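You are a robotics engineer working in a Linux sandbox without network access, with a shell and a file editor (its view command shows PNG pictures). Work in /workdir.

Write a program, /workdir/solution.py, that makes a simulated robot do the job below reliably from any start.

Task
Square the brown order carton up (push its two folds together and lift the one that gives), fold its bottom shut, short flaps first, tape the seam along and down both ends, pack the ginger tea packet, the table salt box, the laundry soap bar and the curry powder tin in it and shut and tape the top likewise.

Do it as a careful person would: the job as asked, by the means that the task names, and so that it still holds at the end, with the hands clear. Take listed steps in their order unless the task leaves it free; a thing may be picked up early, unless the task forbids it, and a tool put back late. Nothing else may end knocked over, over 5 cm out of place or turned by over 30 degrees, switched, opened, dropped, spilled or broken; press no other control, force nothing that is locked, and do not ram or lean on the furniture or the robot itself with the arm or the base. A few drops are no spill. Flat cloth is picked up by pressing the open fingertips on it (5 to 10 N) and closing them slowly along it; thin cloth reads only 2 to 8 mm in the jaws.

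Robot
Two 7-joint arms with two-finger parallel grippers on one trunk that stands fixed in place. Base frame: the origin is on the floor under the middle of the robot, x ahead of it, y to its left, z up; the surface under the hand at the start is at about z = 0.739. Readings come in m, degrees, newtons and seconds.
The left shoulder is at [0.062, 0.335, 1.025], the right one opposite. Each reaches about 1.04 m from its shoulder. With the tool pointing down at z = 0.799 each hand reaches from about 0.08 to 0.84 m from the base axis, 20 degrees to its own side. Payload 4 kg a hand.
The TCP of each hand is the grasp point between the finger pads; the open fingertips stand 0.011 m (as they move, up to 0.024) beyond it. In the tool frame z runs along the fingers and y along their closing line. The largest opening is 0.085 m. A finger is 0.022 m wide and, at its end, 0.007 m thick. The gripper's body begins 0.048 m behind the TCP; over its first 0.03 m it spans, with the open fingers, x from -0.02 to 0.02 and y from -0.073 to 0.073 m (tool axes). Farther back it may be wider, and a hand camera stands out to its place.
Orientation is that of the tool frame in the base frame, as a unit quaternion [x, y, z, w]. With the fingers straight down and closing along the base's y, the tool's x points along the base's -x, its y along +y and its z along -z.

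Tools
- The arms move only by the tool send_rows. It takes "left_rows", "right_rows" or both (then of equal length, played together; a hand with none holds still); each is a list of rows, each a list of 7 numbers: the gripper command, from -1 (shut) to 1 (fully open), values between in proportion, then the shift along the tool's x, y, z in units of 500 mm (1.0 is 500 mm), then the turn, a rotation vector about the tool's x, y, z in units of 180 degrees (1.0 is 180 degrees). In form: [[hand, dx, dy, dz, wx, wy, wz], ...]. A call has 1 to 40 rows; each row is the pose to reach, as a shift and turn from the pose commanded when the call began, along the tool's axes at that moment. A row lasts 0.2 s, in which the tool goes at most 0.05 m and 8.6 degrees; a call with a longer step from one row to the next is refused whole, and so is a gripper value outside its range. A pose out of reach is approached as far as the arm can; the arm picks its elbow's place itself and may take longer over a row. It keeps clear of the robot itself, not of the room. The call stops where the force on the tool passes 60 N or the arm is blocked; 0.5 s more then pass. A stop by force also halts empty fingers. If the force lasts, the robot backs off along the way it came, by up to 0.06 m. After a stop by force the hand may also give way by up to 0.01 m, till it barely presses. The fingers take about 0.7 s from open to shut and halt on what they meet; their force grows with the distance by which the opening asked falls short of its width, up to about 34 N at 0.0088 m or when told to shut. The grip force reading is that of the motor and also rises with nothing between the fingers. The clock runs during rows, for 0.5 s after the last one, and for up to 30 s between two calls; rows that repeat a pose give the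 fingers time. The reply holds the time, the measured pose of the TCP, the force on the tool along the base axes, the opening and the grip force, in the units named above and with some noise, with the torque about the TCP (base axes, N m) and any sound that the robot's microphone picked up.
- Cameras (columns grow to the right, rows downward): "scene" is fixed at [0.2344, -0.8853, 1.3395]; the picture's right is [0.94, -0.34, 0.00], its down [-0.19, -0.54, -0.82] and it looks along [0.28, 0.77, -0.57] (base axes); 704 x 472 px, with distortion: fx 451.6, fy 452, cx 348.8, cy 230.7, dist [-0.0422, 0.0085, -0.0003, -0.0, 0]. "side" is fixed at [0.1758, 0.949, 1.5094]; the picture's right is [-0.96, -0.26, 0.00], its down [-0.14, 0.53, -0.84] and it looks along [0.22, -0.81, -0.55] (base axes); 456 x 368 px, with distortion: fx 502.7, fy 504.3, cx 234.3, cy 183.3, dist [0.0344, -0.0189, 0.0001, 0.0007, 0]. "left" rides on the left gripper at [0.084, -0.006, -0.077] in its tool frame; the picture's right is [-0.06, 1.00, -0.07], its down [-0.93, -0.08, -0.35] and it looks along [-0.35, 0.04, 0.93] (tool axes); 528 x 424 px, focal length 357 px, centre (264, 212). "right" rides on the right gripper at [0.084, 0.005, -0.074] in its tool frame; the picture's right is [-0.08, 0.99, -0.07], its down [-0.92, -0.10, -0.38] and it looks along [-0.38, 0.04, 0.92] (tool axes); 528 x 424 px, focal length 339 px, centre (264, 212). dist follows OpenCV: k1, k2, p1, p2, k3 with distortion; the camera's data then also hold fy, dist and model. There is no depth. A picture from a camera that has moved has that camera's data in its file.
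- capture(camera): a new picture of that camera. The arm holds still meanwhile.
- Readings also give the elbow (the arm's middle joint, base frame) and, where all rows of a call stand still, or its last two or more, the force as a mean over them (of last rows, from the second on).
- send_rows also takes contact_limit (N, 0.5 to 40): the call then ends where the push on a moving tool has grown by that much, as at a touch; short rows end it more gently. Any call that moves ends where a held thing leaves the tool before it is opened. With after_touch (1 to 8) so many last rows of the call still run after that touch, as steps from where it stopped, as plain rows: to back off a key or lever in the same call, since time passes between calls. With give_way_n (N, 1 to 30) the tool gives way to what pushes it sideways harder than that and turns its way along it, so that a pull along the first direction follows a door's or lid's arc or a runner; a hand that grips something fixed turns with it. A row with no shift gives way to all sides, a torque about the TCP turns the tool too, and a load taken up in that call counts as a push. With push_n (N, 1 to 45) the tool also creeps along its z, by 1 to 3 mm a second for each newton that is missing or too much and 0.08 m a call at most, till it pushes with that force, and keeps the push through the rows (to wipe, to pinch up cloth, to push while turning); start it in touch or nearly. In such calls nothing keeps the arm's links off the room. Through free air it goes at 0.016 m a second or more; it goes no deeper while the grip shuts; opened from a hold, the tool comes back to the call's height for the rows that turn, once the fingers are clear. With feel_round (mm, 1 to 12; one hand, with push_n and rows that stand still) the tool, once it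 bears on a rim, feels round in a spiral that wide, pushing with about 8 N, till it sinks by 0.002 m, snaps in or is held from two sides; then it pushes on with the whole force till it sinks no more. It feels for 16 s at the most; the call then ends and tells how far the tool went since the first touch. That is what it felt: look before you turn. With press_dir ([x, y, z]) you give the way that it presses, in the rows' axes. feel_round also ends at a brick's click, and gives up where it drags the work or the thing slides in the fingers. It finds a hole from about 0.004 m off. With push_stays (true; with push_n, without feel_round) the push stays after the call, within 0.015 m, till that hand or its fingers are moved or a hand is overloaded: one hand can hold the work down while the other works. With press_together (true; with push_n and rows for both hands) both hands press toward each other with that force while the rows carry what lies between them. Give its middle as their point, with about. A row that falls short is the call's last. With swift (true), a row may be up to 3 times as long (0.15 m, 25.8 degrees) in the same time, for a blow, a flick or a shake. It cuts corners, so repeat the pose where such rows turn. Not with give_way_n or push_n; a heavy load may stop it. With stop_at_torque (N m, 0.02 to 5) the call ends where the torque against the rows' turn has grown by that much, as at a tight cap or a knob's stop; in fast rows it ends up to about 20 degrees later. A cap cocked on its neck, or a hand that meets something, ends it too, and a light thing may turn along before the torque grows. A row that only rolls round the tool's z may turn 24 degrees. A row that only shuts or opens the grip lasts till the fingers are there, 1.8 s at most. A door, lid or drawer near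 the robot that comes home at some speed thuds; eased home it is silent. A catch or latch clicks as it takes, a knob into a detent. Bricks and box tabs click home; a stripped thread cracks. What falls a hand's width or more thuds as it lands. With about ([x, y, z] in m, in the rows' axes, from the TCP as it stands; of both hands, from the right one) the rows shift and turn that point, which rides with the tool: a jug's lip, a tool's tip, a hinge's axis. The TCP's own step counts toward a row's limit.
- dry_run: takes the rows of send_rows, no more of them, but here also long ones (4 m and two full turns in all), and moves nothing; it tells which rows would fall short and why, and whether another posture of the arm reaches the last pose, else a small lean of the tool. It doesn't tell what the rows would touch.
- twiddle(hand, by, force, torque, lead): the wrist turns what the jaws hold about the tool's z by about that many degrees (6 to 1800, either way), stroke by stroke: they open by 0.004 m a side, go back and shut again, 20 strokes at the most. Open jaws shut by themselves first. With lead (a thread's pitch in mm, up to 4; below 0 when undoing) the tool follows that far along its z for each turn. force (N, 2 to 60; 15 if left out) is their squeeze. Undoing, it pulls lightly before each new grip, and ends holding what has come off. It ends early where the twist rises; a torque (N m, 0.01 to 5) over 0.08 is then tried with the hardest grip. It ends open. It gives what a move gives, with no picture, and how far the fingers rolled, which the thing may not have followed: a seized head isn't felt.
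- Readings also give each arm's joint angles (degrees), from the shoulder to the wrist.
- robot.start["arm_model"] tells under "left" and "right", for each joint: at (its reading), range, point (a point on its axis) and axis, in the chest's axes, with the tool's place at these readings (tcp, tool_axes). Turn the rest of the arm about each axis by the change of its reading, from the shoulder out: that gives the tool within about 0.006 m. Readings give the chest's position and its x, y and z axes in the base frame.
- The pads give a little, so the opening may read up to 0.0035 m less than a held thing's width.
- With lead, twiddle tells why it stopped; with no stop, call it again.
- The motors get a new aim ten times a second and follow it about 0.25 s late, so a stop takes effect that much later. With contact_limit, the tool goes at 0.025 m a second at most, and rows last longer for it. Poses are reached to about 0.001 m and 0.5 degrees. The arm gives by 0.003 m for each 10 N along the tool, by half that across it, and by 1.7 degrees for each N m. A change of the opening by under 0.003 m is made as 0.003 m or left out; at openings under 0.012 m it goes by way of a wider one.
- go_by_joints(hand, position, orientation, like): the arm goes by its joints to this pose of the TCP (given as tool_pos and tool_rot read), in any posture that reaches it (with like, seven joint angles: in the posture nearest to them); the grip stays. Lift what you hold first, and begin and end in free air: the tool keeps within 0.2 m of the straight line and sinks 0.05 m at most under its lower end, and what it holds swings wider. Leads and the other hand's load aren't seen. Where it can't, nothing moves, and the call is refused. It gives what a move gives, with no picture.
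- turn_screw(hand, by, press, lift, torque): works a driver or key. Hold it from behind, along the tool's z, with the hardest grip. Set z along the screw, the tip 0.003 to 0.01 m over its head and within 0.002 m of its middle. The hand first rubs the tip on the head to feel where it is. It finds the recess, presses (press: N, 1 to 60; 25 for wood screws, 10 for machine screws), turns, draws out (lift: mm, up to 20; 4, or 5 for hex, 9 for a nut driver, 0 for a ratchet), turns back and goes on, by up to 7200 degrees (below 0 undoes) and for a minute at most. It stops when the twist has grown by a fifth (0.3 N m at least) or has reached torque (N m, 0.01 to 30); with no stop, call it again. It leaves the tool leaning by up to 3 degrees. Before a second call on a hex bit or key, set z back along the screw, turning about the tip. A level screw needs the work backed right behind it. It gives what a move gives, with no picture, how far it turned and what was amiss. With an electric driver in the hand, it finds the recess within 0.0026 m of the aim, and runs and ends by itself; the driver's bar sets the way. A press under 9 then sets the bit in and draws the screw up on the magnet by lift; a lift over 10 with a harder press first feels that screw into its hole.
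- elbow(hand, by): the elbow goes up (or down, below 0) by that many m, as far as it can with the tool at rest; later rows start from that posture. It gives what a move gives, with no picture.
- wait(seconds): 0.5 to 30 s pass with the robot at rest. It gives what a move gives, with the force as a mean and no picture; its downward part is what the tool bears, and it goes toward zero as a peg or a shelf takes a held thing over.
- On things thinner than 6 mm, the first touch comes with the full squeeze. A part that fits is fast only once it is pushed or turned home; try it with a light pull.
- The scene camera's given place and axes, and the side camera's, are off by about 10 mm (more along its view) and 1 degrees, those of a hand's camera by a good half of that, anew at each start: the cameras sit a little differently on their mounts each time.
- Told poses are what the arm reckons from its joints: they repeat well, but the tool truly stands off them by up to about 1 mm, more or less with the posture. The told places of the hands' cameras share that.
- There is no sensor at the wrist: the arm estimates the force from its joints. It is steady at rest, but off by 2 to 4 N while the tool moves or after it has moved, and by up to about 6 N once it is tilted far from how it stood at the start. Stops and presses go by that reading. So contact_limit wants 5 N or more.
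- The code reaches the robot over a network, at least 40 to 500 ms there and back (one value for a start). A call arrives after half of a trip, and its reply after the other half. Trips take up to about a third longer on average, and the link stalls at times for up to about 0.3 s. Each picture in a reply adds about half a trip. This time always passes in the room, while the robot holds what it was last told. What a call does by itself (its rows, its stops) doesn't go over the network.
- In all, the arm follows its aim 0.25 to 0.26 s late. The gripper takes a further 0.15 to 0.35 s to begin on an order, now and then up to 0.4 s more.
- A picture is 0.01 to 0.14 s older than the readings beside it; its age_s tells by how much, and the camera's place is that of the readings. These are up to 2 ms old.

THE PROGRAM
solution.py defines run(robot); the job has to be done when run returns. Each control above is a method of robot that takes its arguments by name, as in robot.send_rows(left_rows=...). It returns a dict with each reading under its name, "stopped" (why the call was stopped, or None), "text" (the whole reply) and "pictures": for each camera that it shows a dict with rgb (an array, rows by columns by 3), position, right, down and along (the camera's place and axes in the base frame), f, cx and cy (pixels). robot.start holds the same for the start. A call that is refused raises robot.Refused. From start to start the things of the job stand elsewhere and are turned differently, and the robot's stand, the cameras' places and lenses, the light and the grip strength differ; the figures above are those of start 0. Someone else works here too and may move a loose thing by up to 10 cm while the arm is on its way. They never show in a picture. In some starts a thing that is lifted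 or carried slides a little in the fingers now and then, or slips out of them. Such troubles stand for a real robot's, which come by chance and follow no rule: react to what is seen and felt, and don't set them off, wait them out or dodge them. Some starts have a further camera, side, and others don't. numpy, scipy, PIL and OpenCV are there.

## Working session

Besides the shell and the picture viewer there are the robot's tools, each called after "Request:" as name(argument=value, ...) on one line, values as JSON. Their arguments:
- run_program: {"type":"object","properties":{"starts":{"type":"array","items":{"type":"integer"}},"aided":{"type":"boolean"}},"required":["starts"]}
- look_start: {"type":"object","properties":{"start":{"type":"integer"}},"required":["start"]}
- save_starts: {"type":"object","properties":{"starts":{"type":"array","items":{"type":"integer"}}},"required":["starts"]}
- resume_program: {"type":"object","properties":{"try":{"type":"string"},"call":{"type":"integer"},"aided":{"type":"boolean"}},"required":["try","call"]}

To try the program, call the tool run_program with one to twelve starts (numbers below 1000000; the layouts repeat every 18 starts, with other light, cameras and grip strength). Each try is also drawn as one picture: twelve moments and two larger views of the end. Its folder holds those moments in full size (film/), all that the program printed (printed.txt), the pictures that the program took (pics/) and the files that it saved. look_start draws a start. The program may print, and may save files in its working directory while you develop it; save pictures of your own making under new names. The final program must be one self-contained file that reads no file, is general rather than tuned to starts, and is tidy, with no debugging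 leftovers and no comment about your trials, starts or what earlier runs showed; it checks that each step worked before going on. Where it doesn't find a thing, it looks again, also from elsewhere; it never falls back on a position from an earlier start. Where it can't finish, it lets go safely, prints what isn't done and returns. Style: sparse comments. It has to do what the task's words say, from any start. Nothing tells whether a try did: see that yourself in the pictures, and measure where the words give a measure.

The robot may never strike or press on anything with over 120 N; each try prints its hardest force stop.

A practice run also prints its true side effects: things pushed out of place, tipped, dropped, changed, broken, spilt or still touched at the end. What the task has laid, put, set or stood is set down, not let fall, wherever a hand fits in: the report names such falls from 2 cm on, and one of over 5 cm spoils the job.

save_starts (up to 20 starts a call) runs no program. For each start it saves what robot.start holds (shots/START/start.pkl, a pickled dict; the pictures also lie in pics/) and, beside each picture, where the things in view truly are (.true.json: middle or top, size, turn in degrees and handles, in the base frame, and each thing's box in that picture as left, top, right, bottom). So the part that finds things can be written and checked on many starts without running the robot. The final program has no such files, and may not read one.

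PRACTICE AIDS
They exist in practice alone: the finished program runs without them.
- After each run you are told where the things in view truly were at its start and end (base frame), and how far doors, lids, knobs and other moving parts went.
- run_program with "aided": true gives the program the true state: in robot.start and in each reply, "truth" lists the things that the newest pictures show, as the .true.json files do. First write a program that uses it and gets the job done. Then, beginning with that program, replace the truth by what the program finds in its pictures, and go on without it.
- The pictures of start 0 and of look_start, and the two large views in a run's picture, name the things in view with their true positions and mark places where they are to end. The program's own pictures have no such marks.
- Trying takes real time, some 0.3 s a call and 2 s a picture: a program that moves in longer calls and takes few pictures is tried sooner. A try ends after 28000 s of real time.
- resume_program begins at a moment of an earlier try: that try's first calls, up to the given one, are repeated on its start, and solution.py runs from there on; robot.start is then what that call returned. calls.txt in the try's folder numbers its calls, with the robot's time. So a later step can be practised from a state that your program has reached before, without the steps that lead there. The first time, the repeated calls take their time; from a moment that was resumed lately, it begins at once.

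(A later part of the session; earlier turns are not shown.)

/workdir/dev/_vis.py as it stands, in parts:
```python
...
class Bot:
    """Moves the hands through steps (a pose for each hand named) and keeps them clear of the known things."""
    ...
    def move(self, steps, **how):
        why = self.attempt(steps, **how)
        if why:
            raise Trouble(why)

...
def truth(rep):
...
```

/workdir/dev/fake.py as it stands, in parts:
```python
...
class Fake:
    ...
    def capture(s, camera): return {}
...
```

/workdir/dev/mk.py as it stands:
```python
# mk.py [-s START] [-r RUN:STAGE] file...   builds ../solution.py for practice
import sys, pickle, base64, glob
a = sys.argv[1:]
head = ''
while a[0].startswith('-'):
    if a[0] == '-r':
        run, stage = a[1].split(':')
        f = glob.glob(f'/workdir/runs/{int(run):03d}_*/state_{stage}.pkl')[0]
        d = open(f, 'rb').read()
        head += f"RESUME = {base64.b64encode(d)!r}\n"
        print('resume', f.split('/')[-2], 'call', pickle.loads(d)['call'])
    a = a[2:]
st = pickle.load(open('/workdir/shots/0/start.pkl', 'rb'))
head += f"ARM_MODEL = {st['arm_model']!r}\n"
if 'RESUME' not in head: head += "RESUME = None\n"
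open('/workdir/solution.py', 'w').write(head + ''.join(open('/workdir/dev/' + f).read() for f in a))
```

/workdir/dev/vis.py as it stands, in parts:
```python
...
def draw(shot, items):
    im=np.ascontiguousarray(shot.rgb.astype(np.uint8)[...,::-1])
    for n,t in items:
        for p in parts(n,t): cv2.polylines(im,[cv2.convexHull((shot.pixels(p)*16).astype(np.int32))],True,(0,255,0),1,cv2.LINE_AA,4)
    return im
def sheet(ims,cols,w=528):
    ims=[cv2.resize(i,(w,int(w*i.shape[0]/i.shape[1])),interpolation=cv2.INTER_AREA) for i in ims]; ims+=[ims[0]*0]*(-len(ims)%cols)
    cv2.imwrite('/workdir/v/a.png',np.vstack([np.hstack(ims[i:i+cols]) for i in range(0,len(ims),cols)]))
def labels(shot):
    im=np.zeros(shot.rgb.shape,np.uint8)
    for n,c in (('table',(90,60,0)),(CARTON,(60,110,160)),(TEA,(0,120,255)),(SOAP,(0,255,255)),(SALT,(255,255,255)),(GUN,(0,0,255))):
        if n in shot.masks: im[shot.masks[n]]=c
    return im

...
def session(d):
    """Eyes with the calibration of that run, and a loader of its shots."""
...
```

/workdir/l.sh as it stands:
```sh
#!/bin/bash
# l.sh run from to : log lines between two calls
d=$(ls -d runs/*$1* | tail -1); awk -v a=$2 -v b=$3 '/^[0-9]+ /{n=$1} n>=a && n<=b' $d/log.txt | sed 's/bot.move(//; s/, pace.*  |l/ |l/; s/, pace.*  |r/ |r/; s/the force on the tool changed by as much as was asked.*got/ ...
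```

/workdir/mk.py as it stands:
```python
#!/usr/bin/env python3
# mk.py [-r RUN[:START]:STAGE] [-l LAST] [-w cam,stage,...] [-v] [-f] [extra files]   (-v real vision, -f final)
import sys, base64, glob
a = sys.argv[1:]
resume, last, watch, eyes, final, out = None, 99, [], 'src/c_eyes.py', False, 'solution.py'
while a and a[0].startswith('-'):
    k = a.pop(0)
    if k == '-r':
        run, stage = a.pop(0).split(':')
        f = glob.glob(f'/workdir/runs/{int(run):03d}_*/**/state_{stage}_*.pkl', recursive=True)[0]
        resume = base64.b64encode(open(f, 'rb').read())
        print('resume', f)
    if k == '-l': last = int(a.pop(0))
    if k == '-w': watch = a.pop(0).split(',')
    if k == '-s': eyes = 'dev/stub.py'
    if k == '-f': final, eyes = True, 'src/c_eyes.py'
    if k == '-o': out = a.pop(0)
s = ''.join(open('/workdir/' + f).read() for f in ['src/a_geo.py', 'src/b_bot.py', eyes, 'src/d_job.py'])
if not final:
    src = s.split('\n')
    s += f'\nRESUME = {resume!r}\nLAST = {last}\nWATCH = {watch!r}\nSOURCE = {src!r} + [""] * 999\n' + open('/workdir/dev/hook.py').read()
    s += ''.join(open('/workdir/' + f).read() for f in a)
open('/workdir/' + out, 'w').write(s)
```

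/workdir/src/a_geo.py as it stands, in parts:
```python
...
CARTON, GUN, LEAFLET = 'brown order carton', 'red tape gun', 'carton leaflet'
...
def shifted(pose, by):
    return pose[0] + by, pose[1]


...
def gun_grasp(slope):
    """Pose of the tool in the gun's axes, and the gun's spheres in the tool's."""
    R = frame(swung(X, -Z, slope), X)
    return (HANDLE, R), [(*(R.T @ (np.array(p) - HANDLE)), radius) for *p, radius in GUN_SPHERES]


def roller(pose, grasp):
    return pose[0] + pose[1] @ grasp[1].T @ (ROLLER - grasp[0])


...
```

```bash
cd /workdir && python3 dev/sum.py
```

```text
## 052_start199 layout 1
[0] !! way view 3586 rS3498q4=146@10/11
[0] !! way park 1964 rS1772q4=143@0/24
[0] station [0.45 -0.16 0.758] 205 80 flat [0.371 -0.192 0.744] in the way 2
[2] best draw_in motion [(2230, ('right', 5, 0))] rS2230q4=144@2/12
[4] best tumble motion [(783, ('right', -30, 40))] r8-tape-1@1/17
[6] best fold_short_flaps motion [(13959, (1, 8, 35))] l9-r20:-10@0/19
[6] !! way fold_short_flaps 14143 l9-r20:-10@22/23
[6] Setback: the tape does not stick
[6] 229 644s put:bot.attempt(raised(place, -0.001), |r F[-1 1 2] gap22 g29 d[-1 -1 3] stopped in row 8 (right hand): CONTACT
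[6] Setback: the tape does not stick
[6] 285 812s tape:[{'right': shifted(bot.ai |r F[-1 2 -4] gap22 g29 rip
[6] 287 820s put:travel |r F[1 3 1] gap22 g28 q[-82 38 -42 111 22 39 65] snap
[6] Setback: the tape was not cut
[6] 335 964s put:bot.attempt(raised(place, -0.001), |r F[-1 0 4] gap22 g29 d[1 0 2] stopped in row 8 (right hand): CONTACT
[6] Setback: the tape does not stick
[6] 380 1100s put:bot.attempt(raised(place, -0.001), |r F[2 1 1] gap22 g29 d[0 1 2] stopped in row 8 (right hand): CONTACT
[6] Setback: the tape does not stick
[6] FAILED Traceback (most recent call last):
[6] <run_path>.Trouble: 5 tries did not do it
   felt -2.2 1.0 0.6 tape  -8/2 -5/5 -3/6 -2/7 0/6 1/7 3/7 4/7 -8/3 -5/4 -3/5 -1/6 1/7 2/7 4/8 5/9 -8/2 -5/5 -3/6 ........... 5/5R 1/-5R 4/-6R 7/-7R -8/1 -5/3 -2/4 0/6 2/6 3/7 5/7 6/8 -8/1 -5/3 -2/5 0/6 1/6 3/6 4/7 6/7  time 1125s
## 052_start200 layout 2
[0] station [0.43 -0.07 0.768] 210 90 flat [0.556 -0.153 0.755] in the way 3
[3] confirm 103 brown orde f27/3
[3] Setback: the brown order carton has moved
[3] confirm 115 brown orde f27/3
[3] Setback: the brown order carton has moved
[3] find 124 s83 f59 brown orde err [-0.5 0.9 1. ] dy-0.4 corner 2.0 folds [0 0 0 0] moved [-0. -0.] 0
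[3] confirm 128 brown orde f28/4
[3] Setback: the brown order carton has moved
[3] confirm 142 brown orde f28/4
[3] Setback: the brown order carton has moved
[3] confirm 154 brown orde f28/4
[3] Setback: the brown order carton has moved
[3] find 162 s83 f59 brown orde err [-0.2 1. 1. ] dy-0.3 corner 2.0 folds [0 0 0 0] moved [0. -0.] 0
[3] FAILED Traceback (most recent call last):
[3] <run_path>.Trouble: 5 tries did not do it
   felt 8.2 tape  time 412s
## 052_start201 layout 3
[0] station [0.5 -0.14 0.753] 195 100 flat [0.556 -0.315 0.739] in the way 3
[6] Setback: the left hand fell short
[6] Setback: the left hand fell short
[6] Setback: the left hand fell short
[7] !! way view 100239 lS100007q6=97@0/29
[7] find 261 s78 s81 f59 f35 brown orde err [-0.3 -0.7 -8.2] dy-16.2 corner 85.9 folds [90. 90. 0. 0.] moved [3. -1.] 1
[9] find 304 s74 s63 f50 f42 s48 s33 s69 s69 f59 f40 s74 s65 f51 f44 brown orde err [2.2 -0.6 -3. ] dy-0.4 corner 87.7 folds [90. 90. 0. -41.] moved [0. -4.] 0
[10] 314 858s put:bot.attempt(raised(place, -0.001), |l F[-1 0 2] gap49 g10 d[1 1 13] stopped in row 21 (left hand): CONTACT
[10] 318 871s put:bot.attempt(raised(place, -0.001), |l F[-1 0 2] gap49 g10 d[1 1 13] stopped in row 8 (left hand): CONTACT
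[10] Setback: something is in the way of the ginger tea packet
[10] find 342 s76 f50 s47 s36 s58 f18 s25 s52 s79 f51 brown orde err [1.5 -1.1 -3. ] dy-0.4 corner 87.5 folds [90. 90. -0. -41.] moved [-0. -0.] 0
[10] 352 951s put:bot.attempt(raised(place, -0.001), |l F[0 0 3] gap50 g10 d[0 -1 9] stopped in row 21 (left hand): CONTACT
[10] find 358 s77 f52 brown orde err [3.2 0.4 -3. ] dy-0.1 corner 88.7 folds [90. 90. 1. -41.] moved [1. 0.] 0
[10] find 374 s75 f55 brown orde err [2.8 -0. -3. ] dy-0.3 corner 87.2 folds [90. 90. 0. -41.] moved [5. 3.] 1
[10] find 392 s65 f56 brown orde err [2.2 0. -3. ] dy-0.4 corner 87.2 folds [90. 90. -0. -41.] moved [-1. 0.] 0
[10] find 409 s62 f54 brown orde err [1.5 -0.9 -3. ] dy-0.6 corner 87.2 folds [90. 90. -0. -41.] moved [0. 0.] 0
[10] find 413 s61 f55 brown orde err [1.6 -1. -3. ] dy-0.4 corner 87.3 folds [90. 90. 0. -41.] moved [0. -0.] 0
   felt -7.2 0.8 0.1 tape  -8/3 -5/5R ..............S| -8/2 -5/5R ..............S| time 1268s
```

```bash
cd /workdir && ./l.sh 052_start199 255 286 | grep -vE "travel| @ " | sed 's/roll_tape://' | cut -c1-150; n=$(grep -m1 -B8 "fell short" runs/052_start201/log.txt | grep -oE "^[0-9]+" | tail -1); ./l.sh 052_start201 $((n-9)) $((n+1)) | cut -c1-170
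```

```text
256 736s pick:take |r F[2 0 2] gap50 g0 
257 738s pick:bot.grip(**{h: squeeze}) |r F[2 0 2] gap22 g29 d[0 2 -1] 
258 740s pick:raised(take, 0.07) |r F[1 2 -3] gap22 g28 
 !! way roll_tape 985 rS225q6=110@14/42
260 750s only('right', near) |r F[-1 1 -2] gap22 g28 
261 752s lay([], up, seam) |r F[0 3 -1] gap22 g29 
262 753s lay([], up, seam) |r F[1 5 -2] gap22 g29 d[2 0 1] 
263 754s lay([], up, seam) |r F[2 5 -2] gap22 g29 d[2 1 1] 
264 756s lay([], up, seam) |r F[3 5 -5] gap22 g29 d[1 1 1] rip
265 758s lay([], up, seam) |r F[2 3 -3] gap22 g29 d[2 1 1] rip
266 760s lay([], up, seam) |r F[2 3 -2] gap22 g28 rip
267 765s lay(over, start, -Z) |r F[0 4 10] gap22 g29 d[0 1 6] rip, rip
268 768s only('left', swap) |l F[1 1 21] gap0 g19 d[2 -2 14] 
269 771s lay([], along, -Z) |r F[1 3 10] gap22 g29 d[0 1 6] rip
270 774s lay([], along, -Z) |r F[-2 4 9] gap22 g28 d[0 2 5] rip
271 777s lay([], along, -Z) |r F[-1 4 11] gap22 g29 d[0 2 4] rip
272 780s lay([], along, -Z) |r F[0 4 10] gap22 g29 d[1 1 4] rip, rip
273 783s lay([], along, -Z) |r F[-1 2 9] gap22 g28 d[1 1 3] rip
274 786s lay([], along, -Z) |r F[-2 2 9] gap22 g29 d[0 1 3] rip
275 788s lay([], along, -Z) |r F[-2 3 6] gap22 g29 d[0 1 2] rip
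276 791s lay([], along, -Z) |r F[0 3 6] gap23 g28 rip
277 794s lay(corner, down, -seam) |r F[-3 1 12] gap24 g29 d[0 1 2] rip
278 796s lay(corner, down, -seam) |r F[-3 2 11] gap28 g29 d[-1 1 2] rip
279 798s lay(corner, down, -seam) |r F[-3 1 12] gap30 g29 d[-1 1 3] rip
280 800s go([step]) |r F[-3 3 12] gap31 g29 d[0 1 4] rip
281 802s go([step]) |r F[-4 2 14] gap32 g29 d[-1 1 4] 
282 804s go([step]) |r F[-3 1 14] gap33 g29 d[-1 1 4] rip
283 806s go([step]) |r F[-5 0 18] gap34 g29 d[-1 1 5] 
284 808s go([step]) |r F[-5 1 19] gap36 g28 d[-2 1 6] rip
285 812s tape:[{'right': shifted(bot.ai |r F[-1 2 -4] gap22 g29 rip
286 814s tape:{'left': shifted(bot.aim[|l F[0 -1 -1] gap0 g23 
 !! way put 587 rS300q6=112@10/29
148 341s line_up:carry |l F[-1 -1 1] gap4 g31 |r F[2 0 2] gap4 g31 
149 342s line_up:bot.grip(**jaw) |l F[-1 0 1] gap35 g0 |r F[1 0 3] gap35 g0 
150 344s line_up:leave) |l F[0 0 0] gap35 g0 |r F[0 0 0] gap35 g0 
151 346s achieve:travel |l F[1 0 0] gap85 g0 q[-32 44 -87 76 14 68 51] 
152 354s achieve:travel |r F[0 -1 -1] gap85 g0 q[-27 21 -8 72 -33 101 149] 
 find 154 s75 s56 f63 f30  err [3.2 0.7 -2. ] dy0.3 corner 87.9 folds [1. -0. 0. 0.] | rw:89 [0.478, -0.062, 0.861] y-164.0 t90 moved [0. 4.] 1
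===== 6 shut and tape the bottom call 154 cpu 17
 best fold_short_flaps motion [(20, (1, 8, 20))] 
155 359s fold_short_flaps:travel |l F[0 1 1] gap0 g29 q[51 44 -55 71 70 88 55] 
156 367s fold_short_flaps:travel |r F[0 -1 0] gap85 g0 q[28 38 27 56 -24 90 -79] 
157 368s fold_short_flaps:near) |l F[-1 0 0] gap0 g28 d[-1 1 60] |r F[1 0 1] gap85 g0 d[0 0 46] 
Setback: the left hand fell short
158 372s withdraw:travel |r F[-1 0 1] gap85 g0 q[-7 23 17 42 -6 102 5] 
```

```bash
cd /workdir && python3 - <<'EOF'
exec(open('dev/vis.py').read())
ims=[]
for d,ns in (('052_start200',(102,103)),('052_start201',(303,304))):
    e,shot,_=session(d)
    for n in ns:
        s=shot(n); ims+=[draw(s,[]),labels(s)]
    print(e.tint)
sheet(ims[::2]+ims[1::2],4,350)
EOF
```

```text
{'left': array([ 0.04, -0.02]), 'right': array([0.08, 0.08])}
{'left': array([0.06, 0.01]), 'right': array([-0.03,  0.2 ])}
```

View /workdir/v/a.png

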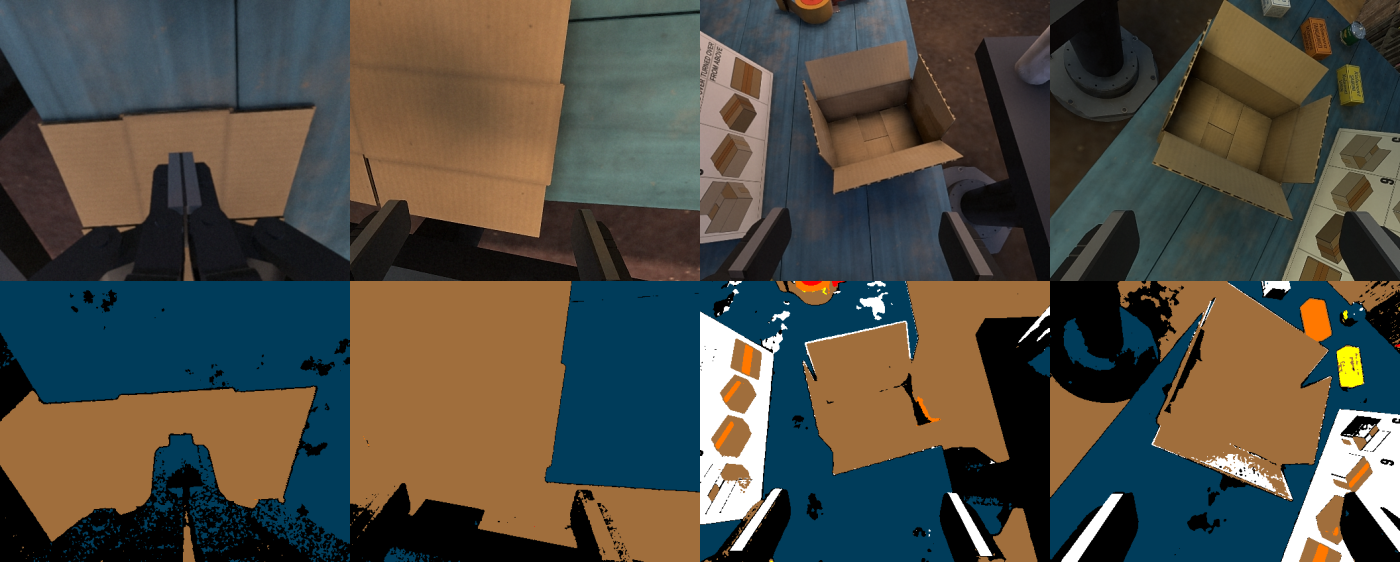

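```bash
cd /workdir && ./l.sh 052_start199 200 224 | grep -E "find|lay|confirm" | cut -c1-120 | head -8; cat > dev/x_p.py <<'EOF'

def run(robot):
    bot = Bot(robot); bot.jaw['right'] = 0
    p0 = bot.aim['right']; out = []
    for cam in ('right', 'scene'): T = truth(robot.capture(camera=cam))
    print(T.get(GUN), roller(p0, gun_grasp(80)[0]))
    for up in (2, 4, 6, 8, 10, 13, 16, 20, 25, 30, 35, 25, 15, 10, 6, 3, 0, -3, -6, -9):
        bot.heard = ''
        bot.move({'right': shifted(p0, Z * up / 1000)}, pace=0.004, deg=3, hold=2)
        out.append(f"{up} {bot.heard}")
    print(' | '.join(out))
EOF
./mk.py dev/x_p.py
```

```text
 find 208 s70 f72  err [-1.9 0. -1.6] dy-0.4 corner 91.0 folds [90. 90. 0. 0.] | rbf:90 fbf:90 bbf:87 rw:90 lbf:90 btf:6
 find 210 s80 f99 red tape g at [0.368 -0.591 0.768] y34 moved [3. 1.] 0
 confirm 212 red tape g f64/2
218 617s roll_tape:lay([], up, seam) |r F[1 2 -2] gap22 g29 
219 619s roll_tape:lay([], up, seam) |r F[2 3 -2] gap22 g29 
220 620s roll_tape:lay([], up, seam) |r F[2 3 -3] gap22 g29 
221 622s roll_tape:lay([], up, seam) |r F[2 4 -2] gap22 g28 d[1 0 0] 
222 623s roll_tape:lay([], up, seam) |r F[2 5 -1] gap22 g29 d[2 0 0] 
```

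Request:
resume_program(try="052_start199", call=223, aided=true)

```text
start 199: the program ran to its end; ended at 656 s after 22 calls; force stops 0; side effects: order carton back bottom is still touched; order carton front bottom is still touched; order tape gun is still touched; picture: runs/053_start199/film.png
truly, at the start (base frame, m): brown order carton middle [0.392, -0.12, 0.741], turned -107.0 degrees; ginger tea packet middle [0.412, 0.117, 0.757], turned 32.0 degrees; brown order carton inside top [0.35, -0.107, 0.818], turned -107.0 degrees; table salt box middle [0.573, 0.209, 0.759], turned 16.0 degrees; laundry soap bar middle [0.558, 0.103, 0.756], turned -152.0 degrees; curry powder tin middle [0.43, 0.287, 0.76], turned 84.0 degrees; brown order carton front top flap middle [0.477, -0.145, 0.741], turned to 0.0 degrees (shut 90.0, open 0.0); brown order carton left top flap middle [0.482, -0.115, 0.747], turned to 0.0 degrees (shut 90.0, open 0.0); brown order carton back top flap middle [0.434, -0.289, 0.75], turned to 0.0 degrees (shut 90.0, open 0.0); carton leaflet middle [0.731, -0.244, 0.872], turned -85.0 degrees; brown order carton left wall middle [0.401, -0.091, 0.747], turned to 2.0 degrees (shut 90.0, open 0.0); brown order carton right top flap middle [0.421, -0.316, 0.743], turned to -0.0 degrees (shut 90.0, open 0.0); brown order carton back wall middle [0.349, -0.263, 0.75], turned to 178.0 degrees (shut 90.0, open 0.0); brown order carton right wall middle [0.34, -0.292, 0.743], turned to 2.0 degrees (shut 90.0, open 0.0); brown order carton left bottom flap middle [0.32, -0.066, 0.747], turned to 0.0 degrees (shut 90.0, open 0.0); brown order carton front bottom flap middle [0.307, -0.094, 0.741], turned to 0.0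 degrees (shut 90.0, open 0.0)
truly, at the end (base frame, m): brown order carton middle [0.415, -0.09, 0.866], turned -154.0 degrees; ginger tea packet middle [0.33, 0.191, 0.757], turned 0.0 degrees; brown order carton inside top [0.449, -0.159, 0.91], turned -154.0 degrees; table salt box middle [0.573, 0.209, 0.759], turned 16.0 degrees; laundry soap bar middle [0.56, 0.34, 0.756], turned -135.0 degrees; curry powder tin middle [0.43, 0.287, 0.76], turned 84.0 degrees; brown order carton right bottom flap middle [0.387, -0.19, 0.912], turned to 90.0 degrees (shut 90.0, open 0.0); brown order carton front bottom flap middle [0.432, -0.125, 0.916], turned to 90.3 degrees (shut 90.0, open 0.0); brown order carton back bottom flap middle [0.465, -0.194, 0.918], turned to 87.3 degrees (shut 90.0, open 0.0); red tape gun middle [0.577, -0.077, 1.001], turned 100.0 degrees; brown order carton right wall middle [0.352, -0.206, 0.865], turned to 89.6 degrees (shut 90.0, open 0.0); brown order carton left bottom flap middle [0.51, -0.129, 0.912], turned to 90.0 degrees (shut 90.0, open 0.0); brown order carton back wall middle [0.482, -0.229, 0.865], turned to 90.4 degrees (shut 90.0, open 0.0); brown order carton right top flap middle [0.352, -0.206, 0.78], turned to -0.0 degrees (shut 90.0, open 0.0); brown order carton left wall middle [0.544, -0.113, 0.865], turned to 89.6 degrees (shut 90.0, open 0.0); brown order carton front top flap middle [0.414, -0.089, 0.777], turned to -2.2 degrees (shut 90.0, open 0.0)
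truly, parts that move: brown order carton front top flap turns from 90 (shut) to 0 (open) degrees: 0 at the start, -3.7 to 2 on the way, -2.2 at the end; brown order carton left top flap turns from 90 (shut) to 0 (open) degrees: 0 at the start, 0 to 0 on the way, -0 at the end; brown order carton back top flap turns from 90 (shut) to 0 (open) degrees: 0 at the start, -0.5 to 6.2 on the way, 6 at the end; brown order carton left wall turns from 90 (shut) to 0 (open) degrees: 2 at the start, 2 to 134.5 on the way, 89.6 at the end; brown order carton right top flap turns from 90 (shut) to 0 (open) degrees: -0 at the start, -0 to -0 on the way, -0 at the end; brown order carton back wall turns from 90 (shut) to 0 (open) degrees: 178 at the start, 45.5 to 178 on the way, 90.4 at the end; brown order carton right wall turns from 90 (shut) to 0 (open) degrees: 2 at the start, 2 to 134.5 on the way, 89.6 at the end; brown order carton left bottom flap turns from 90 (shut) to 0 (open) degrees: 0 at the start, -0.2 to 95.1 on the way, 90 at the end
{'name': 'red tape gun', 'centre': [0.578, -0.077, 1.01], 'size': [0.307, 0.125, 0.058], 'yaw': 99.0, 'tilt': 115, 'foot_top_z': [0.851, 1.168], 'handles': [[0.569, -0.126, 1.091]]} [ 0.554 -0.107  0.872]
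2  | 4  | 6  | 8  | 10  | 13  | 16  | 20  | 25  | 30  | 35  | 25  | 15  | 10  | 6  | 3  | 0  | -3  | -6  | -9
```

```bash
cd /workdir && python3 - <<'EOF'
import cv2,glob,numpy as np
f=sorted(glob.glob('runs/053*/pics/*.png'))[-2:]
ims=[cv2.imread(x) for x in f]
ims=[cv2.resize(i,(int(i.shape[1]*424/i.shape[0]),424)) for i in ims]
cv2.imwrite('v/a.png',np.hstack(ims))
EOF
```

```text
(no output)
```

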